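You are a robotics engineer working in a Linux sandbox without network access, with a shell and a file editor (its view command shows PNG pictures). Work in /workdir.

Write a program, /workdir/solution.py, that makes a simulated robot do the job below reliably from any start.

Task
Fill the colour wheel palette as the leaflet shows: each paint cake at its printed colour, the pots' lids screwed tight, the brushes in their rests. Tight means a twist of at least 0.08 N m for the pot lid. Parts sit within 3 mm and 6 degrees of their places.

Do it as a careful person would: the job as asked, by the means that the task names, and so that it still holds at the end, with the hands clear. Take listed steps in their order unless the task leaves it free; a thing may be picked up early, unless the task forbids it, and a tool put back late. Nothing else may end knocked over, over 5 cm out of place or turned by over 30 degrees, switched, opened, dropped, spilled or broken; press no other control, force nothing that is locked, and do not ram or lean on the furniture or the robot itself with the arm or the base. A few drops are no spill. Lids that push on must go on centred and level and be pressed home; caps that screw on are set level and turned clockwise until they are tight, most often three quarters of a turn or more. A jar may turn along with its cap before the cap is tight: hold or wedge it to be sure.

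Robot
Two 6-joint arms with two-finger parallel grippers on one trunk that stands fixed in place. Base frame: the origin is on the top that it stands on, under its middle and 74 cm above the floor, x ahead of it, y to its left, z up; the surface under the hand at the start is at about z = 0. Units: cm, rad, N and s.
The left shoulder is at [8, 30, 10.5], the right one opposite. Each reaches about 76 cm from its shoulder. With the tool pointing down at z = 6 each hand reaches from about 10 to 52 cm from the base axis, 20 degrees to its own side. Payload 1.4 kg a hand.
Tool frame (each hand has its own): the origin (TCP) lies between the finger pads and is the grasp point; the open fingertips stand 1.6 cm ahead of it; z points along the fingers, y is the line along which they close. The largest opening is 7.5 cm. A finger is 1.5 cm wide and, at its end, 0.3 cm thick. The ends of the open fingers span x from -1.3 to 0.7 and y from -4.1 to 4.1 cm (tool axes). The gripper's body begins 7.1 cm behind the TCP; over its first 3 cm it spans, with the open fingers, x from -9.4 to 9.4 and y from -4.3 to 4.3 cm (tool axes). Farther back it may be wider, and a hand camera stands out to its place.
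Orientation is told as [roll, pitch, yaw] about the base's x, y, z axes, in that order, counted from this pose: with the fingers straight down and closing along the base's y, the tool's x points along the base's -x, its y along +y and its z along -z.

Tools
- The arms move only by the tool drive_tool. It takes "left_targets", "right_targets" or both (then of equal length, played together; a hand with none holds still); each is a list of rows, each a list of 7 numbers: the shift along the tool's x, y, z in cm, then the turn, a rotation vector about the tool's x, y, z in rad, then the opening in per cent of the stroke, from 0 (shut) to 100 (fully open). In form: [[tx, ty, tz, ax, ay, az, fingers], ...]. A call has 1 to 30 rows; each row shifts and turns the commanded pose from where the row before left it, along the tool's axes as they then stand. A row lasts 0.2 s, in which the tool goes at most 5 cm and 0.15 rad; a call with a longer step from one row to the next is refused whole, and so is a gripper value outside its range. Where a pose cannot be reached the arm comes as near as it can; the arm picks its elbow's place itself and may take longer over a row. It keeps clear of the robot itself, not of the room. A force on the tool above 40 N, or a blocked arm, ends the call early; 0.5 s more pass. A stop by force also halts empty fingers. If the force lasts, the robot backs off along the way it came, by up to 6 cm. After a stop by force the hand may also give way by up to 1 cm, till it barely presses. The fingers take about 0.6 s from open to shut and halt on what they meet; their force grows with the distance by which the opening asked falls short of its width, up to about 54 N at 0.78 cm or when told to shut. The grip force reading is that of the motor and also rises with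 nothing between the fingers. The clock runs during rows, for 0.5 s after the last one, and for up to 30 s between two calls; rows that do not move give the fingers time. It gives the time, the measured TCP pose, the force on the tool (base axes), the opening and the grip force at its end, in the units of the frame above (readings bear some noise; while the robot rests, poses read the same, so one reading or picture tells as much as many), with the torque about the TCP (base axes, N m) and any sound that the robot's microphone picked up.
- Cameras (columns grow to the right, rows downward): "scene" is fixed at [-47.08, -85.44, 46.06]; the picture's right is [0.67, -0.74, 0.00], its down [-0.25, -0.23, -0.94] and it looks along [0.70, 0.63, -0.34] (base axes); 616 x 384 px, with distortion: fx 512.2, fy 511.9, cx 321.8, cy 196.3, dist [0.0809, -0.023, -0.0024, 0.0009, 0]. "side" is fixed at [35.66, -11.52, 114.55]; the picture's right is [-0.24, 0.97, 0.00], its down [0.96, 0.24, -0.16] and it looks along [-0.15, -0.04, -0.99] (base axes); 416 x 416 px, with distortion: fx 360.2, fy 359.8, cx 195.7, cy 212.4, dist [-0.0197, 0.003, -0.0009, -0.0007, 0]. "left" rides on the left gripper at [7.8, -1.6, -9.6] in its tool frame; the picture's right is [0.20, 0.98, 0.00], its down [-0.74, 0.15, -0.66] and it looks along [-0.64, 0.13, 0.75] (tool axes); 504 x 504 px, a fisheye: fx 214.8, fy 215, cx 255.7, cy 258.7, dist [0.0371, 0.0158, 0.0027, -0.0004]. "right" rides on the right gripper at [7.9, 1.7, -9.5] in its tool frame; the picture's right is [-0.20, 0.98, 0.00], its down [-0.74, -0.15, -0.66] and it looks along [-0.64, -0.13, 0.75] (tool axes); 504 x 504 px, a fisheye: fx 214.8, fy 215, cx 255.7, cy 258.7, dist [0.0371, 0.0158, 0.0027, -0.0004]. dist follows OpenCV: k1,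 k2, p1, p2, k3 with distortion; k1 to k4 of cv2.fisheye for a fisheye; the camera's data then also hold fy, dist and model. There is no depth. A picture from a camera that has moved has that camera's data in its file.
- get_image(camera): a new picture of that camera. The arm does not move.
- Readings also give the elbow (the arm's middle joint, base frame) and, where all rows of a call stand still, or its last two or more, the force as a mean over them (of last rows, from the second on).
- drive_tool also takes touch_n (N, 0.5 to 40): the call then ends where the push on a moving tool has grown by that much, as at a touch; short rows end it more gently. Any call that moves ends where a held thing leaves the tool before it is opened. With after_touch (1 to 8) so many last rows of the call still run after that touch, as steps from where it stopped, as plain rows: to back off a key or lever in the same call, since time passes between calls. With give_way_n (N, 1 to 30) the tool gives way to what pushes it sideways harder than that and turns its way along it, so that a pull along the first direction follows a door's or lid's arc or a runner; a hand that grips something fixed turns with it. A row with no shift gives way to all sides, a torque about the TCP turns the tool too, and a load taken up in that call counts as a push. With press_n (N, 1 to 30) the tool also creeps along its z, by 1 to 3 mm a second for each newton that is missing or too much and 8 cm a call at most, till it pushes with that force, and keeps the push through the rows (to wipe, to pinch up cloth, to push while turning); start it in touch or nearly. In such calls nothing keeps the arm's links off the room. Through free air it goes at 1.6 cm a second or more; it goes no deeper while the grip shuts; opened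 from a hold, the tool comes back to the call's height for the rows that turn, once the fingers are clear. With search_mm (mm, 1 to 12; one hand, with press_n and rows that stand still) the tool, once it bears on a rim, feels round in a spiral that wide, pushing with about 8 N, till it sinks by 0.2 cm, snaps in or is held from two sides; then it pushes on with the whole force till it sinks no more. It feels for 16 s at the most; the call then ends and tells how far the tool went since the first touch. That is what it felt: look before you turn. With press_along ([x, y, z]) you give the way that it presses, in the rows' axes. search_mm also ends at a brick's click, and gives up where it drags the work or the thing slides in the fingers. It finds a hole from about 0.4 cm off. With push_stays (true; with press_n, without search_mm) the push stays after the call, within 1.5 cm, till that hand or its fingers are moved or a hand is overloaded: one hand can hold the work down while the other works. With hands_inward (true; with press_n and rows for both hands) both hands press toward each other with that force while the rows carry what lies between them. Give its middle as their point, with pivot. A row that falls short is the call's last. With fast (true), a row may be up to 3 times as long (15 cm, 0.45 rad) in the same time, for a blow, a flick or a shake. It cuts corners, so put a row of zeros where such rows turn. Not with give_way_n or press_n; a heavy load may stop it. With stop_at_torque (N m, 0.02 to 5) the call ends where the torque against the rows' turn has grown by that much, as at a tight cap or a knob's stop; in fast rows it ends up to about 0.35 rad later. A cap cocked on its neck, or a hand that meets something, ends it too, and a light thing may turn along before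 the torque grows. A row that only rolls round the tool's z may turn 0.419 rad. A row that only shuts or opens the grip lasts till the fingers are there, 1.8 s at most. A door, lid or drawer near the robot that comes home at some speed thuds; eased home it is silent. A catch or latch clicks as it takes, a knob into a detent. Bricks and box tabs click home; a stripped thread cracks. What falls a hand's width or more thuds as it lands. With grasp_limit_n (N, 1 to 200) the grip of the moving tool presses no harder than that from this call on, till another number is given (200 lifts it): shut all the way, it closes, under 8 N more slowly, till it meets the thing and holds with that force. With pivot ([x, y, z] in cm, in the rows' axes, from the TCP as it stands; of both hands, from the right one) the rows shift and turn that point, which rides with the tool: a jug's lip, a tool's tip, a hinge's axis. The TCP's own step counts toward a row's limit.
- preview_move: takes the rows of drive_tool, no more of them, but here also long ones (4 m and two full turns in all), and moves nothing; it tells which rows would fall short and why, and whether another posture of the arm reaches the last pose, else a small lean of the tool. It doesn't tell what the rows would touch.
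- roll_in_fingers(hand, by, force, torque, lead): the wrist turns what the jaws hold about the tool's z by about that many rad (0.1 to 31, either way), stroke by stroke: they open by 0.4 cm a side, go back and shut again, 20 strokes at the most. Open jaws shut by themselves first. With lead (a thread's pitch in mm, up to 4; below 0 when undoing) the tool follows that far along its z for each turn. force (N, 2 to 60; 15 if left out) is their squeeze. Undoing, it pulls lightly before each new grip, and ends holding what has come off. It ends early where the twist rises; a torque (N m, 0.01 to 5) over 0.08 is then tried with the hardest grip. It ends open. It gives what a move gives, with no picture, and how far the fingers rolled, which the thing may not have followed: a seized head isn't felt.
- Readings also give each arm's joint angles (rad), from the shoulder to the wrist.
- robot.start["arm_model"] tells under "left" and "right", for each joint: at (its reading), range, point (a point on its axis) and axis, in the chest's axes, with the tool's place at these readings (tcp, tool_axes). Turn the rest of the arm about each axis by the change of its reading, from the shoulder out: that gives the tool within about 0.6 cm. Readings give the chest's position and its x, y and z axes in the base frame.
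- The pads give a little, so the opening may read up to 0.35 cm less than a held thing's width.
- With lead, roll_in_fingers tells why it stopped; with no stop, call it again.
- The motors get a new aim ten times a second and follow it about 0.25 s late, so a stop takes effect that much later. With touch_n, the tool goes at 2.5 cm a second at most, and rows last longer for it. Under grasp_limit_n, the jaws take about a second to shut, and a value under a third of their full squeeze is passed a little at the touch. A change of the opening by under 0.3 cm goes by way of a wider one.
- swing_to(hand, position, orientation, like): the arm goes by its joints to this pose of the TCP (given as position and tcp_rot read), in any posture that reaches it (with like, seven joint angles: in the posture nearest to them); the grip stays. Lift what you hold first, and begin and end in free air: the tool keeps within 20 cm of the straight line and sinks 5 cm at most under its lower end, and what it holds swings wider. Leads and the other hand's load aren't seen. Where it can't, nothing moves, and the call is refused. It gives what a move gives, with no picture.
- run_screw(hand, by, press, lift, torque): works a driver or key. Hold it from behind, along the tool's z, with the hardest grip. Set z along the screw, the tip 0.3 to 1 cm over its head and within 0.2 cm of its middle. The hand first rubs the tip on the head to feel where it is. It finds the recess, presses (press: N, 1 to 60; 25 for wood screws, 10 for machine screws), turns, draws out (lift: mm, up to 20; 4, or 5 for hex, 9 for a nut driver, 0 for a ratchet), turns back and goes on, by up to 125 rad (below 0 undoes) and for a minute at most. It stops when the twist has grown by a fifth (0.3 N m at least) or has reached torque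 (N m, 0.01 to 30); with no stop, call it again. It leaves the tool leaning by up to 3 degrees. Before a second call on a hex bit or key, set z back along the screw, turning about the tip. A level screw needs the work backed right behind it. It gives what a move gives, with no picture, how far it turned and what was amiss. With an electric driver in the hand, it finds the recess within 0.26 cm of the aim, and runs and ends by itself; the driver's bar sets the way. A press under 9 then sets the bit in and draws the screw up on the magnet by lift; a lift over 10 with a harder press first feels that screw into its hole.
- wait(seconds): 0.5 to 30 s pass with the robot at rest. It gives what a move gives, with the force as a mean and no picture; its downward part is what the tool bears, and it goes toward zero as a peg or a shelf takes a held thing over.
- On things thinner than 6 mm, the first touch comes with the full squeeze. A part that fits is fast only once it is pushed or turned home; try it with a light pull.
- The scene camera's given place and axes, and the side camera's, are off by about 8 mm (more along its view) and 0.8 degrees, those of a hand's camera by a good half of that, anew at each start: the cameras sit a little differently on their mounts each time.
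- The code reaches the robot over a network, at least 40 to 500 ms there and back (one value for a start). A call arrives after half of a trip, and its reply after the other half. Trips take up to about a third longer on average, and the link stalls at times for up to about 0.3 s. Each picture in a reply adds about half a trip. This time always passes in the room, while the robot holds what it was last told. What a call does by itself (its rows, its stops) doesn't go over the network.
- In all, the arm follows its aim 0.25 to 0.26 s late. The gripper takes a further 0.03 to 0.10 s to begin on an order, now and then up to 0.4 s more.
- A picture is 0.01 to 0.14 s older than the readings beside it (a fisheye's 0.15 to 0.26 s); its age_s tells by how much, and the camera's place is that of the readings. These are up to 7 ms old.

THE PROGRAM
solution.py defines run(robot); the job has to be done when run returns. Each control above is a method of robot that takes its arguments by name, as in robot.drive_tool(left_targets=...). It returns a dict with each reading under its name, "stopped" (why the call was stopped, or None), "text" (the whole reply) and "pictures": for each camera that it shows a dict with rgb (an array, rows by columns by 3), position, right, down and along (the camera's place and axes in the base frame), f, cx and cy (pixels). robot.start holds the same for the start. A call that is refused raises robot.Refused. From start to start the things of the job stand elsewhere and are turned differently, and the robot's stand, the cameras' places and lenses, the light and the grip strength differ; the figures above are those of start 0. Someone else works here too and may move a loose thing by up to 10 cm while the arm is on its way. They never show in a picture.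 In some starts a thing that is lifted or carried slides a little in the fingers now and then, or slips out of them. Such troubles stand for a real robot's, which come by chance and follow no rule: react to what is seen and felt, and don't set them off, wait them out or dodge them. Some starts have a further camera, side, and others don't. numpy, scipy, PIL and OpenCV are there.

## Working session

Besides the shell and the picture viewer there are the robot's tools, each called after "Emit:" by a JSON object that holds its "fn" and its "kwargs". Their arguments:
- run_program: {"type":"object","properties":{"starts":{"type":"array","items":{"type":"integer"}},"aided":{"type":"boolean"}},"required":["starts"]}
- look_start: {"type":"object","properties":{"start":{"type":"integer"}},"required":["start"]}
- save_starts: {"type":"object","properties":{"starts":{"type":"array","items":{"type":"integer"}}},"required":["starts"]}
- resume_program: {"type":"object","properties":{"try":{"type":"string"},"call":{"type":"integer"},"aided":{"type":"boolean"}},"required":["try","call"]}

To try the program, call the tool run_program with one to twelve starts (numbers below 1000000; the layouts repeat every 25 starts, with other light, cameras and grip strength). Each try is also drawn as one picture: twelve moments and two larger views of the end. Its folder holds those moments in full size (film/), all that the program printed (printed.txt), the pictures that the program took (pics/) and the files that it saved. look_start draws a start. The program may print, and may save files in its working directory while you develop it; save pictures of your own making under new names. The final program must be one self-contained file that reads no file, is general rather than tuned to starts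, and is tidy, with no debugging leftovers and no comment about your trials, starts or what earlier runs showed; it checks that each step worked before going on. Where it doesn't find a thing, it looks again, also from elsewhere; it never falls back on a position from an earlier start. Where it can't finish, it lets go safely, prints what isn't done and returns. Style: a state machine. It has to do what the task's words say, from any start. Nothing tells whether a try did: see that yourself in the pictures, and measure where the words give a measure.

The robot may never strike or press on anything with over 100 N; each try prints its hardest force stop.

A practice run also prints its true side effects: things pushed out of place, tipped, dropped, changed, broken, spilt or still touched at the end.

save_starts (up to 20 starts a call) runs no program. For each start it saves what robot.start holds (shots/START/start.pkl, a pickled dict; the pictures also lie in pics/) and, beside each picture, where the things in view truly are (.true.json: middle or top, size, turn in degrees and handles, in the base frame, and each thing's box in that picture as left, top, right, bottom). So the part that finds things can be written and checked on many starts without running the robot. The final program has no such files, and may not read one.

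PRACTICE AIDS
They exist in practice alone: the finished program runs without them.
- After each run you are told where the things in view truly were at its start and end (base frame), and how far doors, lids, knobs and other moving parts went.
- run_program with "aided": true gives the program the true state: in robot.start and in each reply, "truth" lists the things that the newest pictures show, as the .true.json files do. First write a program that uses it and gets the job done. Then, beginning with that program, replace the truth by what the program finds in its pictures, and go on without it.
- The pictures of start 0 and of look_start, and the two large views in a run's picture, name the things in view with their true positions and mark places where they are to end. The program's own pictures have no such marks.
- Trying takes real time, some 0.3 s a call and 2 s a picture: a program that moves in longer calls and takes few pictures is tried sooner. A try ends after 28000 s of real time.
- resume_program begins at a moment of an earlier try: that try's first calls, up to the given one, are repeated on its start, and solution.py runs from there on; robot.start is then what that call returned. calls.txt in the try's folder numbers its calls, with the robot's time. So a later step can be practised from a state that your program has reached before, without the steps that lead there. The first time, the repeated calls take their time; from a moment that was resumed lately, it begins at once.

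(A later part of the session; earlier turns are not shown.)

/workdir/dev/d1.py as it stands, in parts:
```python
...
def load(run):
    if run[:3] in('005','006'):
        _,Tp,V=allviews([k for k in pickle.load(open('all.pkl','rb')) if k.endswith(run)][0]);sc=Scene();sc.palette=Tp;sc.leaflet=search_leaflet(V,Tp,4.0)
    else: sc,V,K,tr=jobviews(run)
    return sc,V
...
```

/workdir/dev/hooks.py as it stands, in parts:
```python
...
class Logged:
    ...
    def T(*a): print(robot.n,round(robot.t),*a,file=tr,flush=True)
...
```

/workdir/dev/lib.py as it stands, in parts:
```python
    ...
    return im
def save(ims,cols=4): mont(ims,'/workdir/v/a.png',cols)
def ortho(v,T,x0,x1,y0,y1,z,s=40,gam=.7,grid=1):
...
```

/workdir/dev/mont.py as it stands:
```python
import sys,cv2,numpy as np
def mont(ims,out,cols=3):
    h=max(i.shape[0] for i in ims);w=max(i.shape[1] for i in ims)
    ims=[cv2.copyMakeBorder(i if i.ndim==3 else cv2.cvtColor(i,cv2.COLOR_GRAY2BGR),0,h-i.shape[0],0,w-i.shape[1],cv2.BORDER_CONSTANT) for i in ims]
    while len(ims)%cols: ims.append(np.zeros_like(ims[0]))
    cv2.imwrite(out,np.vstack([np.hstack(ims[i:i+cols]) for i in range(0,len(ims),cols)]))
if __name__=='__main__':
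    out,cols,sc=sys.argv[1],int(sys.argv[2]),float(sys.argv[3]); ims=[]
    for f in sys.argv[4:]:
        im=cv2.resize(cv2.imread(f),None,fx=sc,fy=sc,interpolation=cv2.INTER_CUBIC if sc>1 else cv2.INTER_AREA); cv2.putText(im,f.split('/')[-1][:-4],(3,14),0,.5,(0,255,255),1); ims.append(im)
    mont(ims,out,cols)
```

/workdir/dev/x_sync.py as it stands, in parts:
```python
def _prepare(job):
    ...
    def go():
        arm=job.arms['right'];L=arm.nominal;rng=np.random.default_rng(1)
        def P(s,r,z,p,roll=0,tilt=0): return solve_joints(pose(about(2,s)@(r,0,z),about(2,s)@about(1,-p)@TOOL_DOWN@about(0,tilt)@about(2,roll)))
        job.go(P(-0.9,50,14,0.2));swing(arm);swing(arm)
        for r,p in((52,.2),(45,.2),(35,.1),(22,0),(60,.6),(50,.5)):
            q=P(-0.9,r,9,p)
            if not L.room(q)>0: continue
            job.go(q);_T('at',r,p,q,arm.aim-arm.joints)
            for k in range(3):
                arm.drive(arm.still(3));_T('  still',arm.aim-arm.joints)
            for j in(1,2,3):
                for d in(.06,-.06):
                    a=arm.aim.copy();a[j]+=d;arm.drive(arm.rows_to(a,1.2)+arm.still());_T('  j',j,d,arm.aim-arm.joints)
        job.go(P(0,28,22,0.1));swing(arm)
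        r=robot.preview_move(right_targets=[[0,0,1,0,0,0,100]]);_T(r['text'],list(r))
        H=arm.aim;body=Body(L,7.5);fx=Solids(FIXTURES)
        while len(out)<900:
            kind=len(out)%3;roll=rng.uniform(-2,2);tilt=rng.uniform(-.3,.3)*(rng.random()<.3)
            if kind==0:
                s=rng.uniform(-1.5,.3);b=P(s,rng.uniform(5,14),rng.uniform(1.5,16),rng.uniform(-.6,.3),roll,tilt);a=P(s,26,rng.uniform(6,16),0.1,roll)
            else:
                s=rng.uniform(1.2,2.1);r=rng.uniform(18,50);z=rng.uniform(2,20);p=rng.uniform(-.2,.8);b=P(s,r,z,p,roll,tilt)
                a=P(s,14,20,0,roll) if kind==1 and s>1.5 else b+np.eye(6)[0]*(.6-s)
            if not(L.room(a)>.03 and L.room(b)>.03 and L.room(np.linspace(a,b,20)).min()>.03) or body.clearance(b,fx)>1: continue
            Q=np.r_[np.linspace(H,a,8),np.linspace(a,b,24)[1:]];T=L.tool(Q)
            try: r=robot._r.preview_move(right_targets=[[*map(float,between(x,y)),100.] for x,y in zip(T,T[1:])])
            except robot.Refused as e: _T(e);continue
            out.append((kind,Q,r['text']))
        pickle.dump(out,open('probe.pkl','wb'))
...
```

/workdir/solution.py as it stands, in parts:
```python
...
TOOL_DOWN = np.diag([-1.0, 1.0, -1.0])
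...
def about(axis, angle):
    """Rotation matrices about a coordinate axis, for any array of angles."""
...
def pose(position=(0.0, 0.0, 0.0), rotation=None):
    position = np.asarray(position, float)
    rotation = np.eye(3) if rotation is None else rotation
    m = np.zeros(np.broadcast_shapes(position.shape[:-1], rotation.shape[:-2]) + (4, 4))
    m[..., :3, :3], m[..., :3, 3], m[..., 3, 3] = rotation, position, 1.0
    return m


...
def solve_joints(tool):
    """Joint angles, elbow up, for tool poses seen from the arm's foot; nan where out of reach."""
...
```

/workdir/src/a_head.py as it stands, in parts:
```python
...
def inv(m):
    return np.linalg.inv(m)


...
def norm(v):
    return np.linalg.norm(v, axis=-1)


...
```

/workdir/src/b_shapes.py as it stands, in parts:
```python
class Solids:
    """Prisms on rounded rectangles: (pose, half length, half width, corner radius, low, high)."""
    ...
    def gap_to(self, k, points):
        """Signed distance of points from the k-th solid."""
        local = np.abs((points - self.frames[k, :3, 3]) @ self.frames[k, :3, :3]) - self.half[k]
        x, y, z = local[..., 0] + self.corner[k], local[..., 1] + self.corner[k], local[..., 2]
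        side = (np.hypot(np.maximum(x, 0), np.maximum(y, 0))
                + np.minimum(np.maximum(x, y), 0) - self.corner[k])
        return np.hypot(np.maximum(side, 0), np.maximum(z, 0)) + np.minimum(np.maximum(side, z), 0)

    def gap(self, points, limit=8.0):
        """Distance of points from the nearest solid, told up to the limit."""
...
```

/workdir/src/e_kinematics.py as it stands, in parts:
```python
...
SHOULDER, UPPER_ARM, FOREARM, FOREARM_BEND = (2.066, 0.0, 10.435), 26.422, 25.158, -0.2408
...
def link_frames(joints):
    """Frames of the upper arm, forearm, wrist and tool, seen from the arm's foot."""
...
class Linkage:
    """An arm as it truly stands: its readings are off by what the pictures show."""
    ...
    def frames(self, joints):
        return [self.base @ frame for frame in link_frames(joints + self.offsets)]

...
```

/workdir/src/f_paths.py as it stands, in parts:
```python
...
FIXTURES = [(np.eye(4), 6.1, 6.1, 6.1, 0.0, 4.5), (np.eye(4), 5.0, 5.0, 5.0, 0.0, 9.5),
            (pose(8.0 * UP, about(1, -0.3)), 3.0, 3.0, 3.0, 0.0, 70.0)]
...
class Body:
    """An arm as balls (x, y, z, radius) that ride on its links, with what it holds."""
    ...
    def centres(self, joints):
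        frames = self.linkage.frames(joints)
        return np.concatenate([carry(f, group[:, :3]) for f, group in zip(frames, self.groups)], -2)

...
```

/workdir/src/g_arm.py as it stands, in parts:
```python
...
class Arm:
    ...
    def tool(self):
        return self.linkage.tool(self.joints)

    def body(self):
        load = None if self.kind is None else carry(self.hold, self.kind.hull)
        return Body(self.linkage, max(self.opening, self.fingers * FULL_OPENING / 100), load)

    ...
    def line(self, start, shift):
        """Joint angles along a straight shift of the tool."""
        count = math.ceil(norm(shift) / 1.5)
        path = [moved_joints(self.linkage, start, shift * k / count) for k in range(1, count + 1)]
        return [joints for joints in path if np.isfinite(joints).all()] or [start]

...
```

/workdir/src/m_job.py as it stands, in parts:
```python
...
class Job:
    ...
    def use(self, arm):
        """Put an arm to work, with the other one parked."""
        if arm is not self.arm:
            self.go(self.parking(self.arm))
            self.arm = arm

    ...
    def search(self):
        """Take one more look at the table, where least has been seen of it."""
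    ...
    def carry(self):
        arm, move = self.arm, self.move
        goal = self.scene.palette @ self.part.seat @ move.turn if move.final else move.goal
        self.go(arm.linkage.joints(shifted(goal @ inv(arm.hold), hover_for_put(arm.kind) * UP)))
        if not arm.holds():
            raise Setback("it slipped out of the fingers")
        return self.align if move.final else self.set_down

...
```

Emit:
{"fn": "run_program", "kwargs": {"starts": [100], "aided": true}}

```text
start 100: the program ran to its end; ended at 0 s after 0 calls; force stops 0; side effects: none; picture: runs/012_start100/film.png
truly, at the start (base frame, cm): colour wheel palette middle [31.7, -18.6, 1.3], turned -88.0 degrees; yellow paint cake middle [44.3, 13.0, 0.9], turned 129.0 degrees; orange paint cake middle [29.4, 6.1, 0.9], turned -100.0 degrees; red paint cake middle [13.3, -38.4, 0.9], turned -7.0 degrees; pink paint cake middle [24.4, 23.9, 0.9], turned 141.0 degrees; purple paint cake middle [15.5, 21.6, 0.9], turned -1.0 degrees; blue paint cake middle [14.9, 11.1, 0.9], turned 111.0 degrees; teal paint cake middle [22.0, -45.0, 0.9], turned 97.0 degrees; green paint cake middle [13.3, -49.4, 0.9], turned 43.0 degrees; white paint cake middle [37.2, 2.8, 0.9], turned -62.0 degrees; black paint cake middle [37.4, 10.0, 0.9], turned 84.0 degrees; brown paint cake middle [23.0, 15.2, 0.9], turned -107.0 degrees; grey paint cake middle [10.5, -4.7, 0.9], turned -102.0 degrees; mixing dish middle [47.2, 4.7, 1.0], turned -122.0 degrees; water pot middle [31.4, -44.6, 2.5], turned -94.0 degrees; water pot middle [34.0, -51.2, 2.5], turned -87.0 degrees
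truly, at the end (base frame, cm): colour wheel palette middle [31.7, -18.6, 1.3], turned -88.0 degrees; yellow paint cake middle [44.3, 13.0, 0.9], turned 129.0 degrees; orange paint cake middle [29.4, 6.1, 0.9], turned -100.0 degrees; red paint cake middle [13.3, -38.4, 0.9], turned -7.0 degrees; pink paint cake middle [24.4, 23.9, 0.9], turned 141.0 degrees; purple paint cake middle [15.5, 21.6, 0.9], turned -1.0 degrees; blue paint cake middle [14.9, 11.1, 0.9], turned 111.0 degrees; teal paint cake middle [22.0, -45.0, 0.9], turned 97.0 degrees; green paint cake middle [13.3, -49.4, 0.9], turned 43.0 degrees; white paint cake middle [37.2, 2.8, 0.9], turned -62.0 degrees; black paint cake middle [37.4, 10.0, 0.9], turned 84.0 degrees; brown paint cake middle [23.0, 15.2, 0.9], turned -107.0 degrees; grey paint cake middle [10.5, -4.7, 0.9], turned -102.0 degrees; mixing dish middle [47.2, 4.7, 1.0], turned -122.0 degrees; water pot middle [31.4, -44.6, 2.5], turned -94.0 degrees; water pot middle [34.0, -51.2, 2.5], turned -87.0 degrees
Traceback (most recent call last):
  File "solution.py", line 1924, in run
    job.run()
    ~~~~~~~^^
  File "solution.py", line 1835, in go
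    job.go(P(-0.9,50,14,0.2));swing(arm);swing(arm)
    ~~~~~~^^^^^^^^^^^^^^^^^^^
  File "solution.py", line 1515, in go
    self.arm.travel(joints, self.obstacles(self.arm))
    ~~~~~~~~~~~~~~~^^^^^^^^^^^^^^^^^^^^^^^^^^^^^^^^^^
  File "solution.py", line 1006, in travel
    raise Setback("the place is out of reach")
<run_path>.Setback: the place is out of reach
real 0 cpu 0 calls 0 pics 0
```

```bash
cd /workdir; sed -i 's/job.go(P(-0.9,50,14,0.2))/job.go(np.array([-.9,.85,.5,1.25,0,0.]))/' dev/x_sync.py; cat src/[a-z]_*.py dev/x_sync.py dev/hooks.py > solution.py; cd dev; python - <<'E'
from lib import *
def P(s,r,z,p,roll=0,tilt=0): return solve_joints(pose(about(2,s)@(r,0,z),about(2,s)@about(1,-p)@TOOL_DOWN@about(0,tilt)@about(2,roll)))
for a in ((52,9,.2),(45,9,.2),(35,9,.1),(22,9,0),(60,9,.6),(50,9,.5),(28,22,.1),(28,18,.2),(14,20,0),(26,16,.1)): print(a,P(0,*a))
E
```

```text
(52, 9, 0.2) [ 0. nan nan nan -0.  0.]
(45, 9, 0.2) [ 0.     0.725  0.959  1.257 -0.     0.   ]
(35, 9, 0.1) [ 0.     0.381  1.496  1.165 -0.     0.   ]
(22, 9, 0) [ 0.    -0.02   1.985  1.177 -0.     0.   ]
(60, 9, 0.6) [ 0. nan nan nan -0.  0.]
(50, 9, 0.5) [ 0.     0.61   1.198  0.833 -0.     0.   ]
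(28, 22, 0.1) [ 0.     0.182  1.224  1.635 -0.     0.   ]
(28, 18, 0.2) [ 0.     0.036  1.553  1.353 -0.     0.   ]
(14, 20, 0) [ 0.    -0.285  1.764  1.663 -0.     0.   ]
(26, 16, 0.1) [ 0.     0.038  1.634  1.369 -0.     0.   ]
```

```bash
cd /workdir; sed -i 's/((52,.2),(45,.2),(35,.1),(22,0),(60,.6),(50,.5))/((49,.2),(45,.2),(35,.1),(22,0),(56,.6),(50,.5))/; s/P(0,28,22,0.1)/P(0,28,18,0.2)/; s/P(s,14,20,0,roll)/P(s,14,15,0.1,roll)/' dev/x_sync.py; cat src/[a-z]_*.py dev/x_sync.py dev/hooks.py > solution.py
```

```text
(no output)
```

Emit:
{"fn": "run_program", "kwargs": {"starts": [100], "aided": true}}

```text
start 100: the program ran to its end; ended at 182 s after 956 calls; force stops 0; side effects: none; picture: runs/013_start100/film.png
truly, at the start (base frame, cm): colour wheel palette middle [31.7, -18.6, 1.3], turned -88.0 degrees; yellow paint cake middle [44.3, 13.0, 0.9], turned 129.0 degrees; orange paint cake middle [29.4, 6.1, 0.9], turned -100.0 degrees; red paint cake middle [13.3, -38.4, 0.9], turned -7.0 degrees; pink paint cake middle [24.4, 23.9, 0.9], turned 141.0 degrees; purple paint cake middle [15.5, 21.6, 0.9], turned -1.0 degrees; blue paint cake middle [14.9, 11.1, 0.9], turned 111.0 degrees; teal paint cake middle [22.0, -45.0, 0.9], turned 97.0 degrees; green paint cake middle [13.3, -49.4, 0.9], turned 43.0 degrees; white paint cake middle [37.2, 2.8, 0.9], turned -62.0 degrees; black paint cake middle [37.4, 10.0, 0.9], turned 84.0 degrees; brown paint cake middle [23.0, 15.2, 0.9], turned -107.0 degrees; grey paint cake middle [10.5, -4.7, 0.9], turned -102.0 degrees; mixing dish middle [47.2, 4.7, 1.0], turned -122.0 degrees; water pot middle [31.4, -44.6, 2.5], turned -94.0 degrees; water pot middle [34.0, -51.2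, 2.5], turned -87.0 degrees
truly, at the end (base frame, cm): colour wheel palette middle [31.7, -18.6, 1.3], turned -88.0 degrees; yellow paint cake middle [44.3, 13.0, 0.9], turned 129.0 degrees; orange paint cake middle [29.4, 6.1, 0.9], turned -100.0 degrees; red paint cake middle [13.3, -38.4, 0.9], turned -7.0 degrees; pink paint cake middle [24.4, 23.9, 0.9], turned 141.0 degrees; purple paint cake middle [15.5, 21.6, 0.9], turned -1.0 degrees; blue paint cake middle [14.9, 11.1, 0.9], turned 111.0 degrees; teal paint cake middle [22.0, -45.0, 0.9], turned 97.0 degrees; green paint cake middle [13.3, -49.4, 0.9], turned 43.0 degrees; white paint cake middle [37.2, 2.8, 0.9], turned -62.0 degrees; black paint cake middle [37.4, 10.0, 0.9], turned 84.0 degrees; brown paint cake middle [23.0, 15.2, 0.9], turned -107.0 degrees; grey paint cake middle [10.5, -4.7, 0.9], turned -102.0 degrees; mixing dish middle [47.2, 4.7, 1.0], turned -122.0 degrees; water pot middle [31.4, -44.6, 2.5], turned -94.0 degrees; water pot middle [34.0, -51.2, 2.5], turned -87.0 degrees
real 500 cpu 5 calls 56 pics 0
```

```bash
cd /workdir; cut -c1-260 runs/013_start100/trace.txt; ls runs/013_start100
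```

```text
2 4 swing 0.7999999999999998 [ 0.006  0.005  0.017 -0.017 -0.012  0.011] -> [ 0.006  0.007  0.006 -0.014 -0.012  0.011] None []
3 5 swing 0.7999999999999998 [ 0.006  0.007  0.006 -0.014 -0.012  0.011] -> [ 0.006  0.007  0.006 -0.014 -0.012  0.011] None []
4 7 at 45 0.2 [-0.9    0.725  0.959  1.257 -0.    -0.   ] [ 0.003 -0.028  0.004  0.013  0.014 -0.01 ]
5 8   still [ 0.003 -0.028  0.004  0.013  0.013 -0.01 ]
6 10   still [ 0.003 -0.028  0.004  0.013  0.013 -0.01 ]
7 11   still [ 0.003 -0.026  0.004  0.013  0.013 -0.01 ]
8 12   j 1 0.06 [ 0.005  0.027  0.003  0.011  0.014 -0.008]
9 14   j 1 -0.06 [ 0.005 -0.031  0.004  0.004  0.013 -0.006]
10 15   j 2 0.06 [ 0.005 -0.024  0.005  0.004  0.014 -0.006]
11 16   j 2 -0.06 [ 0.003 -0.024 -0.011  0.004  0.013 -0.006]
12 17   j 3 0.06 [ 0.003 -0.024 -0.011  0.017  0.013 -0.006]
13 18   j 3 -0.06 [ 0.005 -0.022 -0.011 -0.005  0.013 -0.006]
14 21 at 35 0.1 [-0.9    0.381  1.496  1.165 -0.     0.   ] [ 0.004 -0.022  0.013 -0.01   0.007  0.008]
15 22   still [ 0.004 -0.022  0.013 -0.008  0.007  0.008]
16 23   still [ 0.004 -0.022  0.011 -0.008  0.007  0.008]
17 24   still [ 0.004 -0.022  0.011 -0.008  0.007  0.008]
18 25   j 1 0.06 [ 0.004  0.017  0.011 -0.01   0.007  0.008]
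19 27   j 1 -0.06 [ 0.004 -0.023  0.011 -0.01   0.007  0.008]
20 28   j 2 0.06 [ 0.004 -0.022  0.02  -0.008  0.007  0.006]
21 29   j 2 -0.06 [ 0.004 -0.022 -0.008 -0.006  0.006  0.008]
22 30   j 3 0.06 [ 0.004 -0.022 -0.008  0.007  0.007  0.006]
23 32   j 3 -0.06 [ 0.004 -0.02  -0.008 -0.015  0.007  0.008]
24 34 at 22 0 [-0.9   -0.02   1.985  1.177 -0.    -0.   ] [-0.007 -0.016  0.012  0.008  0.007 -0.012]
25 35   still [-0.007 -0.014  0.012  0.008  0.007 -0.012]
26 36   still [-0.007 -0.014  0.012  0.008  0.007 -0.012]
27 38   still [-0.007 -0.014  0.012  0.008  0.007 -0.012]
28 39   j 1 0.06 [-0.005  0.013  0.008  0.005  0.007 -0.006]
29 40   j 1 -0.06 [-0.007 -0.016  0.008  0.005  0.007 -0.006]
30 41   j 2 0.06 [-0.005 -0.014  0.009  0.005  0.007 -0.006]
31 42   j 2 -0.06 [-0.005 -0.014 -0.016  0.005  0.007 -0.006]
32 43   j 3 0.06 [-0.005 -0.014 -0.014  0.009  0.007 -0.008]
33 44   j 3 -0.06 [-0.005 -0.014 -0.011 -0.011  0.007 -0.006]
34 48 at 56 0.6 [-0.9    0.801  0.911  0.829 -0.    -0.   ] [ 0.006  0.015 -0.003 -0.028  0.006  0.011]
35 49   still [ 0.006  0.015 -0.001 -0.028  0.006  0.011]
36 50   still [ 0.006  0.015 -0.001 -0.028  0.006  0.011]
37 52   still [ 0.006  0.015 -0.001 -0.028  0.006  0.011]
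38 53   j 1 0.06 [ 0.006  0.018 -0.003 -0.009  0.006  0.007]
39 54   j 1 -0.06 [ 0.006 -0.037 -0.003 -0.009  0.007  0.007]
40 56   j 2 0.06 [ 0.006 -0.03   0.003 -0.007  0.006  0.007]
41 57   j 2 -0.06 [ 0.006 -0.03  -0.004 -0.009  0.006  0.007]
42 58   j 3 0.06 [ 0.006 -0.03  -0.004  0.011  0.007  0.007]
43 60   j 3 -0.06 [ 0.004 -0.028 -0.004 -0.018  0.006  0.007]
44 62 at 50 0.5 [-0.9    0.61   1.198  0.833 -0.    -0.   ] [-0.008 -0.028  0.009 -0.002  0.006 -0.013]
45 63   still [-0.008 -0.028  0.009 -0.002  0.006 -0.013]
46 64   still [-0.008 -0.028  0.009 -0.002  0.006 -0.013]
47 65   still [-0.008 -0.028  0.009 -0.002  0.006 -0.013]
48 67   j 1 0.06 [-0.007  0.023  0.006 -0.002  0.006 -0.013]
49 68   j 1 -0.06 [-0.007 -0.034  0.006 -0.002  0.006 -0.013]
50 70   j 2 0.06 [-0.007 -0.027  0.005 -0.002  0.006 -0.013]
51 71   j 2 -0.06 [-0.007 -0.027 -0.011 -0.002  0.004 -0.013]
52 72   j 3 0.06 [-0.007 -0.027 -0.011  0.016  0.004 -0.013]
53 73   j 3 -0.06 [-0.007 -0.027 -0.011 -0.009  0.004 -0.013]
55 78 swing 0.8000000000000114 [ 0.009 -0.011  0.006  0.013 -0.007 -0.001] -> [ 0.009 -0.011  0.006  0.013 -0.007 -0.001] None []
56 78 every row is in reach ['stopped', 'text', 'every row is in reach', 'truth', 'pictures']
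calls.txt
film
film.png
log.pkl
pics
printed.txt
probe.pkl
solution.py
trace.txt
```

```bash
cd /workdir/dev; cat > s1.py <<'E'
from lib import *
import re,collections
O=pickle.load(open('/workdir/runs/013_start100/probe.pkl','rb'));L=Linkage('right');body=Body(L,7.5)
print(collections.Counter((k,re.sub(r'[\d.]+','#',t)[:130]) for k,Q,t in O).most_common(14))
B=[];F=[]
for k,Q,t in O:
    m=re.search(r"\(row (\d+): ([^;]*); short by ([\d.]+) cm and ([\d.]+) rad",t)
    if not m: F.append((k,Q));continue
    i=int(m[1]);d=norm((L.tool(Q[i])-L.tool(Q[i-1]))[:3,3]);f=max(1-float(m[3])/d,-1)
    B.append((k,Q[i-1]+f*(Q[i]-Q[i-1]),m[2],i,f));F.append((k,Q[:i-1]))
print(collections.Counter((b[0],b[2]) for b in B))
pickle.dump((B,F),open('probe.pkl','wb'))
print([t for k,Q,t in O if 'short' in t][:3])
E
python s1.py
```

```text
[((2, 'every row is in reach'), 68), ((0, 'every row is in reach'), 66), ((1, 'every row is in reach'), 60), ((2, "right hand would fall short: row #, #, #, #, #, # (row #: the arm would meet the robot's body; short by # cm and # rad; no clear p"), 31), ((0, "right hand would fall short: row #, # (row #: the arm would meet the robot's body; short by # cm and # rad; no clear posture reach"), 30), ((0, "right hand would fall short: row #, #, # (row #: the arm would meet the robot's body; short by # cm and # rad; no clear posture re"), 30), ((0, "right hand would fall short: row #, #, #, #, #, # (row #: the arm would meet the robot's body; short by # cm and # rad; no clear p"), 30), ((0, "right hand would fall short: row #, #, #, # (row #: the arm would meet the robot's body; short by # cm and # rad; no clear posture"), 29), ((1, "right hand would fall short: row #, #, #, #, #, #, #, #, #, #, #, #, #, # (row #: the arm would meet the robot's body; short by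 # "), 28), ((2, "right hand would fall short: row #, #, #, # (row #: the arm would meet the robot's body; short by # cm and # rad; no clear posture"), 28), ((2, "right hand would fall short: row #, #, #, #, # (row #: the arm would meet the robot's body; short by # cm and # rad; no clear post"), 24), ((0, "right hand would fall short: row #, #, #, #, # (row #: the arm would meet the robot's body; short by # cm and # rad; no clear post"), 23), ((2, "right hand would fall short: row #, #, # (row #: the arm would meet the robot's body; short by # cm and # rad; no clear posture re"), 23), ((0, "right hand would fall short: row #, #, #, #, #, #, # (row #: the arm would meet the robot's body; short by # cm and # rad; no clea"), 22)]
Counter({(1, "the arm would meet the robot's body"): 238, (0, "the arm would meet the robot's body"): 234, (2, "the arm would meet the robot's body"): 224, (2, 'the arm would meet the other arm'): 8, (1, 'the arm would meet the other arm'): 2})
["right hand would fall short: row 26, 27, 28, 29, 30 (row 26: the arm would meet the robot's body; short by 0.7 cm and 0.0 rad; no clear posture reaches the last pose from here)", "right hand would fall short: row 29, 30 (row 29: the arm would meet the robot's body; short by 1.4 cm and 0.035 rad; no clear posture reaches the last pose from here)", "right hand would fall short: row 29, 30 (row 29: the arm would meet the robot's body; short by 0.5 cm and 0.0 rad; no clear posture reaches the last pose from here; it does with the tool turned by [0.157, 0.209, 0.017] rad about the base axes)"]
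```

```bash
cd /workdir/dev; cat > s2.py <<'E'
from lib import *
import collections
B,F=pickle.load(open('probe.pkl','rb'));L=Linkage('right');body=Body(L,7.5)
names=['up']*4+['fore']*5+['wrist']*3+['rail']*9+['barrel']*3+['cam']*3;names+=['finger']*(len(body.radii)-len(names))
S=Solids(FIXTURES);fn=['foot','col','mast','plateR','baseR','plateL','baseL','selfupper']
def gaps(q):
    c=body.centres(q);g=np.array([S.gap_to(k,c) for k in range(len(FIXTURES))]+[np.full(len(c),99.)])
    local=carry(inv(L.frames(q)[0]),c[12:]);local[...,2]-=np.clip(local[...,2],0,UPPER_ARM);g[-1,12:]=norm(local)-4.2
    return g-body.radii
D=collections.defaultdict(list)
for k,q,why,i,f in B:
    if 'other' in why: continue
    g=gaps(q);a,b=np.unravel_index(g.argmin(),g.shape);D[fn[a],names[b],b if names[b]!='finger' else 0].append(g.min())
for k,v in sorted(D.items()): print(k,len(v),np.percentile(v,[0,10,50,90,100]))
print(np.percentile([b[4] for b in B],[0,10,25,50,75,90,100]))
E
python s2.py
```

```text
('baseL', 'wrist', np.int64(10)) 1 [2.17 2.17 2.17 2.17 2.17]
('baseR', 'cam', np.int64(24)) 1 [0.16 0.16 0.16 0.16 0.16]
('baseR', 'up', np.int64(0)) 2 [2.745 2.773 2.885 2.998 3.026]
('col', 'cam', np.int64(24)) 10 [-2.114 -2.103 -1.246  2.663  3.641]
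('col', 'finger', 0) 66 [-1.626 -1.359 -1.001 -0.248  2.897]
('col', 'rail', np.int64(14)) 3 [-2.004 -1.996 -1.965 -1.746 -1.691]
('foot', 'finger', 0) 17 [-0.93  -0.767 -0.455  0.285  2.42 ]
('mast', 'barrel', np.int64(22)) 1 [-2.059 -2.059 -2.059 -2.059 -2.059]
('mast', 'barrel', np.int64(23)) 2 [-1.759 -1.628 -1.106 -0.584 -0.454]
('mast', 'cam', np.int64(24)) 42 [-1.871 -1.777 -1.346 -0.931 -0.848]
('mast', 'cam', np.int64(25)) 3 [-1.975 -1.954 -1.872 -1.185 -1.013]
('mast', 'finger', 0) 147 [-1.119 -0.964 -0.673 -0.312  0.628]
('mast', 'fore', np.int64(5)) 1 [-2.842 -2.842 -2.842 -2.842 -2.842]
('mast', 'fore', np.int64(6)) 2 [-3.282 -3.263 -3.186 -3.11  -3.091]
('mast', 'fore', np.int64(7)) 4 [-2.561 -2.539 -2.004 -1.291 -1.192]
('mast', 'fore', np.int64(8)) 8 [-1.136 -1.053 -0.921 -0.705 -0.629]
('mast', 'rail', np.int64(12)) 9 [-1.777 -1.564 -1.028 -0.814 -0.572]
('mast', 'rail', np.int64(13)) 10 [-1.375 -1.347 -1.088 -0.781 -0.731]
('mast', 'rail', np.int64(14)) 21 [-1.349 -1.273 -1.112 -0.624 -0.406]
('mast', 'rail', np.int64(20)) 2 [-1.802 -1.783 -1.707 -1.631 -1.612]
('mast', 'wrist', np.int64(9)) 1 [-0.978 -0.978 -0.978 -0.978 -0.978]
('mast', 'wrist', np.int64(10)) 91 [-3.011 -2.699 -2.041 -1.018 -0.669]
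('mast', 'wrist', np.int64(11)) 6 [-1.803 -1.658 -1.111 -0.831 -0.829]
('plateL', 'finger', 0) 5 [1.906 2.038 2.65  3.126 3.408]
('plateR', 'finger', 0) 15 [-0.256  1.325  3.366  4.069  4.416]
('selfupper', 'barrel', np.int64(23)) 2 [1.564 1.577 1.626 1.675 1.687]
('selfupper', 'cam', np.int64(24)) 93 [-1.606 -1.265 -0.464  0.642  4.266]
('selfupper', 'finger', 0) 129 [0.283 0.448 0.782 2.195 4.77 ]
('selfupper', 'rail', np.int64(18)) 2 [0.342 0.357 0.413 0.47  0.484]
[-0.64  -0.135 -0.006  0.224  0.479  0.656  0.88 ]
```

```bash
cd /workdir/dev; cat > s3.py <<'E'
from lib import *
B,F=pickle.load(open('probe.pkl','rb'));L=Linkage('right');body=Body(L,7.5)
S=Solids(FIXTURES[:3])
Q=np.array([q for k,q,why,i,f in B if 'other' not in why and f>0.05 and S.gap(body.centres(q),10.).__sub__(body.radii).min()>1.0])
print(len(Q))
import matplotlib;matplotlib.use('Agg');import matplotlib.pyplot as plt
fig,ax=plt.subplots(2,3,figsize=(18,12));ax=ax.ravel()
Q[:,0]=0;T=link_frames(Q)
for a,(lo,hi) in zip(ax,((0,.3),(.3,.6),(.6,.9),(.9,1.3),(1.3,1.7),(1.7,2.1))):
    m=(abs(Q[:,5])>=lo)&(abs(Q[:,5])<hi)
    for k in np.flatnonzero(m):
        t=T[3][k];P=carry(t,[(0,0,1.6),(0,0,-7),(8.4,1.7,-10.3)]);a.plot(P[:,0],P[:,2],'-',lw=.7);a.plot(*P[0,[0,2]],'k.');a.plot(*P[2,[0,2]],'r.')
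        P=carry(T[0][k],[(0,0,0),(0,0,26)]);a.plot(P[:,0],P[:,2],'-',lw=.3,c='gray')
    a.set_aspect('equal');a.set_title(str((lo,hi)));a.grid();a.set_xlim(-15,25);a.set_ylim(0,35)
plt.tight_layout();plt.savefig('/workdir/v/a.png',dpi=80)
E
python s3.py
```

```text
157Traceback (most recent call last):
  File "/workdir/dev/s3.py", line 6, in <module>
    import matplotlib;matplotlib.use('Agg');import matplotlib.pyplot as plt
    ^^^^^^^^^^^^^^^^^
ModuleNotFoundError: No module named 'matplotlib'
```

View /workdir/v/a.png

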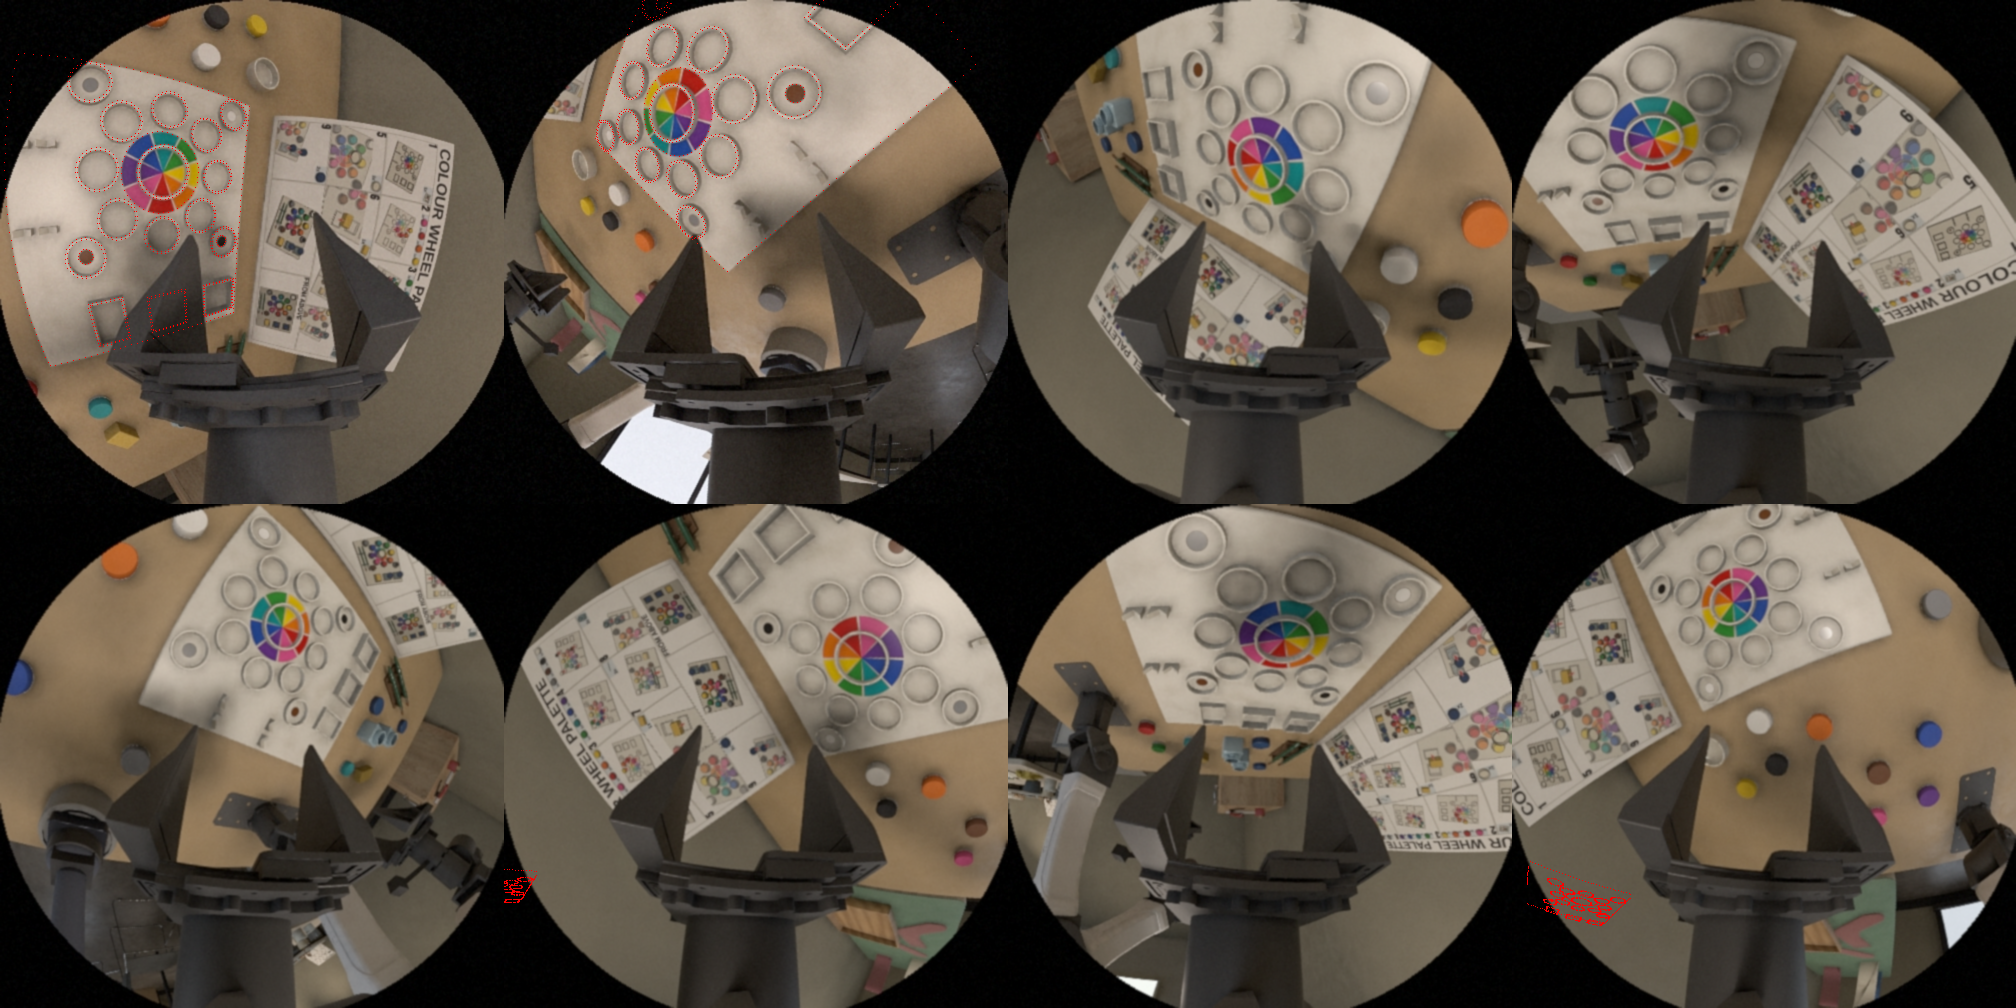

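```bash
cd /workdir/dev; cat > s3.py <<'E'
from lib import *
B,F=pickle.load(open('probe.pkl','rb'));L=Linkage('right');body=Body(L,7.5)
S=Solids(FIXTURES[:3])
Q=np.array([q for k,q,why,i,f in B if 'other' not in why and f>0.05 and S.gap(body.centres(q),10.).__sub__(body.radii).min()>1.0])
Q[:,0]=0;T=link_frames(Q);ims=[]
px=lambda p:(int((p[0]+12)*12),int((32-p[2])*12))
for lo,hi in((0,.3),(.3,.6),(.6,.9),(.9,1.3),(1.3,1.7),(1.7,2.1)):
    im=np.full((400,420,3),255,'u1')
    for g in range(-10,35,5): cv2.line(im,px((g,0,0)),px((g,0,32)),(220,)*3);cv2.line(im,px((-12,0,g)),px((25,0,g)),(220,)*3)
    cv2.line(im,px((0,0,0)),px((0,0,10)),(0,0,0),2)
    for k in np.flatnonzero((abs(Q[:,5])>=lo)&(abs(Q[:,5])<hi)):
        P=carry(T[3][k],[(0,0,1.6),(0,0,-7),(8.4,1.7,-10.3)]);cv2.line(im,px(P[0]),px(P[1]),(200,80,0));cv2.circle(im,px(P[0]),2,(0,0,0),-1);cv2.circle(im,px(P[2]),2,(0,0,255),-1)
        P=carry(T[0][k],[(0,0,0),(0,0,26)]);cv2.line(im,px(P[0]),px(P[1]),(150,)*3)
    cv2.putText(im,str((lo,hi)),(5,15),0,.5,(0,0,0));ims.append(im)
save(ims,3)
E
python s3.py
```

```text
(no output)
```

View /workdir/v/a.png

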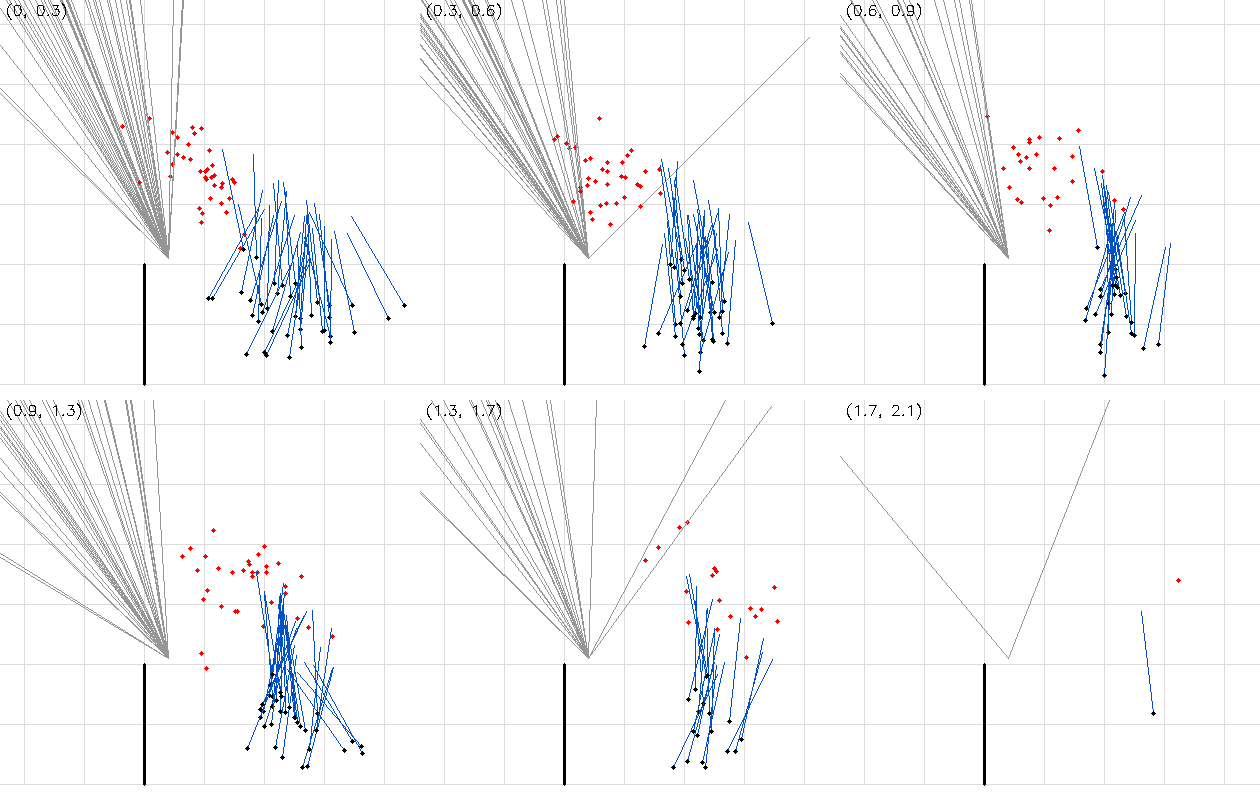

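```bash
cd /workdir/dev; sed -i "s/if 'other' in why: continue/if 'other' in why or i<9: continue/" s2.py; python s2.py | grep -v "^('mast"; cat >> s2.py <<'E'
for k,q,why,i,f in B:
    if 'other' in why or i<9: continue
    g=gaps(q);a,b=np.unravel_index(g.argmin(),g.shape)
    if g.min()>1.1: print(k,i,round(f,2),q,fn[a],names[b],round(g.min(),2),carry(link_frames(q*[0,1,1,1,1,1])[3],[0,0,0]))
E
python s2.py | tail -n +28 | head -50
```

```text
('baseL', 'wrist', np.int64(10)) 1 [2.17 2.17 2.17 2.17 2.17]
('baseR', 'cam', np.int64(24)) 1 [0.16 0.16 0.16 0.16 0.16]
('baseR', 'up', np.int64(0)) 1 [2.745 2.745 2.745 2.745 2.745]
('col', 'cam', np.int64(24)) 10 [-2.114 -2.103 -1.246  2.663  3.641]
('col', 'finger', 0) 66 [-1.626 -1.359 -1.001 -0.248  2.897]
('col', 'rail', np.int64(14)) 3 [-2.004 -1.996 -1.965 -1.746 -1.691]
('foot', 'finger', 0) 17 [-0.93  -0.767 -0.455  0.285  2.42 ]
('plateL', 'finger', 0) 5 [1.906 2.038 2.65  3.126 3.408]
('plateR', 'finger', 0) 15 [-0.256  1.325  3.366  4.069  4.416]
('selfupper', 'barrel', np.int64(23)) 2 [1.564 1.577 1.626 1.675 1.687]
('selfupper', 'cam', np.int64(24)) 89 [-1.606 -1.278 -0.478  0.51   4.266]
('selfupper', 'finger', 0) 129 [0.283 0.448 0.782 2.195 4.77 ]
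('selfupper', 'rail', np.int64(18)) 2 [0.342 0.357 0.413 0.47  0.484]
[-0.64  -0.135 -0.006  0.224  0.479  0.656  0.88 ]
('selfupper', 'finger', 0) 129 [0.283 0.448 0.782 2.195 4.77 ]
('selfupper', 'rail', np.int64(18)) 2 [0.342 0.357 0.413 0.47  0.484]
[-0.64  -0.135 -0.006  0.224  0.479  0.656  0.88 ]
0 23 -0.04 [-1.591 -0.157  2.268  1.3    0.07   1.459] selfupper finger 4.77 [15.041  3.197  5.833]
0 22 -0.15 [-0.904 -0.211  2.313  1.265 -0.037 -1.096] selfupper finger 3.15 [13.278 -3.303  5.981]
0 22 0.35 [-1.649 -0.288  2.301  1.229  0.028  0.56 ] selfupper finger 4.31 [13.094  1.871  7.164]
1 28 0.29 [ 1.37  -0.803  2.825  0.57  -0.447  1.068] foot finger 2.42 [16.661 10.675  4.762]
2 27 0.02 [ 1.582  0.372  1.689  0.676 -0.168 -1.336] col finger 2.9 [44.742 -1.444  5.94 ]
2 25 -0.01 [1.451 0.843 1.002 1.358 0.004 0.689] col cam 3.64 [42.065  2.732  3.405]
0 22 0.22 [-1.45  -0.147  2.328  1.228  0.061  1.438] plateR finger 3.48 [14.679  3.343  4.259]
0 26 -0.17 [-0.689 -0.44   2.456  1.163  0.196  0.788] selfupper finger 1.74 [11.423 -0.19   5.061]
0 22 0.23 [-1.251 -0.057  2.338  1.159  0.075  1.025] plateR finger 2.19 [13.668  2.501  2.933]
0 24 -0.1 [-1.282 -0.102  2.363  1.174  0.06   1.251] plateR finger 2.34 [13.722  3.171  3.009]
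0 23 -0.24 [-1.05  -0.221  2.289  1.252  0.037  0.497] selfupper cam 4.27 [12.518  1.486  6.825]
0 22 0.2 [-0.797 -0.65   2.477  1.146  0.115 -0.606] selfupper finger 1.13 [11.633 -4.401  7.205]
0 21 -0.19 [-1.238 -0.496  2.38   1.252 -0.14  -1.596] selfupper finger 2.7 [14.818 -2.041  7.399]
0 25 0.43 [-1.262 -0.477  2.461  1.146 -0.178  0.545] selfupper finger 1.58 [11.2    5.196  6.197]
0 29 0.08 [-0.747 -0.609  2.508  1.1    0.045 -0.702] selfupper finger 1.15 [12.072 -3.582  5.796]
0 28 0.28 [ 0.16  -0.632  2.52   1.072  0.069 -0.922] selfupper finger 1.26 [13.191 -4.643  6.005]
0 21 0.15 [-1.232 -0.296  2.4    1.146  0.124  1.122] selfupper finger 2.84 [13.928  1.88   4.438]
0 21 0.05 [-1.385 -0.248  2.365  1.108 -0.028  0.497] plateR finger 3.38 [13.72   2.571  4.947]
0 20 -0.24 [-1.671 -0.143  2.282  1.21   0.06   1.098] plateR finger 4.42 [15.184  2.908  5.221]
2 11 0.46 [ 1.22  -1.017  2.877  0.67   0.314 -1.131] selfupper barrel 1.69 [15.799 -8.941  4.075]
0 21 0.66 [-1.127 -0.491  2.391  1.191  0.013 -1.226] selfupper finger 2.71 [14.379 -4.358  7.509]
0 25 -0.29 [-0.762 -0.343  2.395  1.221  0.029  0.427] selfupper cam 2.2 [10.487  1.338  6.009]
0 29 -0.29 [-0.825 -0.606  2.595  1.031 -0.048  1.212] selfupper finger 1.27 [13.128  4.915  3.907]
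0 22 0.19 [-1.27  -0.145  2.379  1.155  0.093  1.291] plateR finger 2.16 [14.049  2.673  2.968]
0 29 0.51 [-0.613 -0.424  2.573  1.098 -0.106  1.457] selfupper finger 1.11 [11.985  6.111  2.929]
2 20 0.5 [ 0.881 -0.794  2.768  0.664 -0.194  1.12 ] baseR up 2.74 [17.439  7.109  3.891]
0 29 -0.11 [-1.256 -0.166  2.34   1.418  0.107  1.704] selfupper finger 1.17 [11.126  2.563  5.374]
2 23 0.71 [ 1.403  0.784  1.13   1.104 -0.005  0.376] col cam 2.55 [44.629  1.694  2.232]
0 28 0.03 [-1.484  0.096  2.209  1.221  0.058  0.786] plateR finger 3.4 [14.803  2.144  3.589]
0 21 -0.24 [-1.431 -0.303  2.373  1.177  0.135  1.349] selfupper finger 3.45 [14.966  2.008  5.026]
0 29 -0.29 [-1.587  0.059  2.29   1.202  0.081  1.361] plateR finger 1.91 [14.71   2.946  2.005]
0 22 0.22 [-1.562 -0.431  2.383  1.29   0.05   1.674] selfupper finger 2.07 [13.965  3.541  6.797]
0 20 0.65 [-1.109 -0.27   2.324  1.229 -0.056 -1.249] selfupper finger 3.71 [14.642 -3.234  6.074]
0 23 0.51 [-1.486 -0.447  2.429  1.087 -0.011  0.358] selfupper cam 1.79 [13.069  1.723  5.775]
0 24 -0.07 [-1.404 -0.016  2.247  1.262  0.067  1.126] plateR finger 4.04 [14.503  2.851  4.509]
0 20 0.28 [-1.236 -0.25   2.335  1.268 -0.11  -1.69 ] selfupper finger 3.75 [15.147 -2.522  5.288]
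2 25 0.83 [ 1.441  0.486  1.587  0.839 -0.025  1.547] plateL finger 3.41 [44.051  4.816  4.001]
0 23 -0.04 [-0.958 -0.195  2.333  1.208  0.004 -1.073] selfupper finger 3.53 [13.844 -3.929  5.214]
2 29 0.5 [ 1.369  0.627  1.476  0.682 -0.035  1.426] plateL finger 1.91 [49.405  4.937  2.046]
1 20 0.44 [ 1.547 -1.034  2.919  0.541  0.337 -1.072] selfupper barrel 1.56 [17.168 -9.153  4.29 ]
0 22 0.51 [-1.511 -0.206  2.329  1.142  0.134  0.846] plateR finger 3.91 [14.721  1.038  4.833]
2 25 0.68 [ 1.421  0.371  2.101 -0.06   0.02   1.895] plateL finger 2.7 [48.615  3.843  2.594]
2 25 0.04 [ 1.267  0.535  1.873  0.128 -0.432  1.719] plateL finger 2.24 [48.632 10.927  2.405]
0 29 -0.0 [-0.911 -0.561  2.546  1.059 -0.026  0.583] selfupper finger 1.52 [11.46   2.851  4.282]
0 24 -0.22 [-1.513 -0.391  2.347  1.226  0.014  0.464] selfupper cam 3.37 [11.996  1.741  7.397]
0 23 0.39 [-1.216 -0.142  2.324  1.168  0.047  0.757] plateR finger 3.37 [13.66   2.234  4.527]
0 26 0.54 [-0.997  0.028  2.238  1.325 -0.089 -1.44 ] plateR finger 4.09 [14.314 -2.863  4.13 ]
```

```bash
cd /workdir/dev; cat > s4.py <<'E'
from lib import *
import collections
B,F=pickle.load(open('probe.pkl','rb'));L=Linkage('right');body=Body(L,7.5)
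names=np.array(['up']*4+['fore']*5+['wrist']*3+['rail']*9+['barrel']*3+['cam']*3+['finger']*(len(body.radii)-27))
S=Solids(FIXTURES[:3])
QB=np.array([q for k,q,why,i,f in B if 'other' not in why and i>8 and f>-0.05])
QB=QB[(S.gap(body.centres(QB),10.)-body.radii).min(1)>0.7]
QF=np.concatenate([Q[8:][-3:] for k,Q in F if len(Q)>8])
def prep(Q):
    c=body.centres(Q)[:,12:];fr=L.frames(Q)
    return c,carry(inv(fr[0]),c),carry(inv(L.base@pose(rotation=about(2,Q[:,0]))),c)
PB,PF=prep(QB),prep(QF);cam=names[12:]=='cam';rad=body.radii[12:]
def seg(p,a,b):
    a,b=np.array(a,float),np.array(b,float);t=np.clip((p-a)@(b-a)/((b-a)@(b-a)+1e-9),0,1);return norm(p-a-t[...,None]*(b-a))
def G(x,P):
    c,u,s=P;r=rad+cam*x[0]
    w=np.stack([c[...,0],abs(c[...,1]),c[...,2]],-1)
    return np.stack([seg(w,(6,30-x[1],0),(6,30+x[1],0))-x[2]-r,seg(u,(0,0,x[4]),(0,0,26))-x[3]-r,seg(s,(x[5],-x[7],x[6]),(x[5],x[7],x[6]))-x[8]-r,seg(s,(0,0,0),(0,0,x[9]))-x[10]-r]).min(-1)
def res(x): return np.r_[G(x,PB).min(0),np.minimum(G(x,PF).min(0),0),.05*(x-x0)]
x0=np.array([0,10,3.5,3.5,0,2,10.4,1,4.8,6,4.6]);r=least_squares(res,x0,loss='soft_l1',f_scale=.3);x=r.x
print(x);g=G(x,PB)
for k in range(4): m=g.argmin(0)==k;print(k,m.sum(),np.percentile(g.min(0)[m],[0,10,50,90,100]) if m.any() else '')
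print(np.percentile(G(x,PF).min(0),[0,1,5,10]))
print(G(x,prep(np.array([[-1.085,-0.275,2.306,1.248,-0.034,0.361]]))).T)
E
python s4.py
```

```text
[-0.361  7.152  5.691  3.641 -0.     2.178 10.348  0.     4.833  6.     4.6  ]
0 39 [-3.46  -0.672  0.28   1.352  1.601]
1 47 [-0.686 -0.405  0.097  0.8    1.091]
2 114 [-0.707 -0.32   0.009  0.352  1.361]
3 0 
[-2.509 -0.066  0.556  0.904]
[[1.473 3.776 3.477 5.382]]
```

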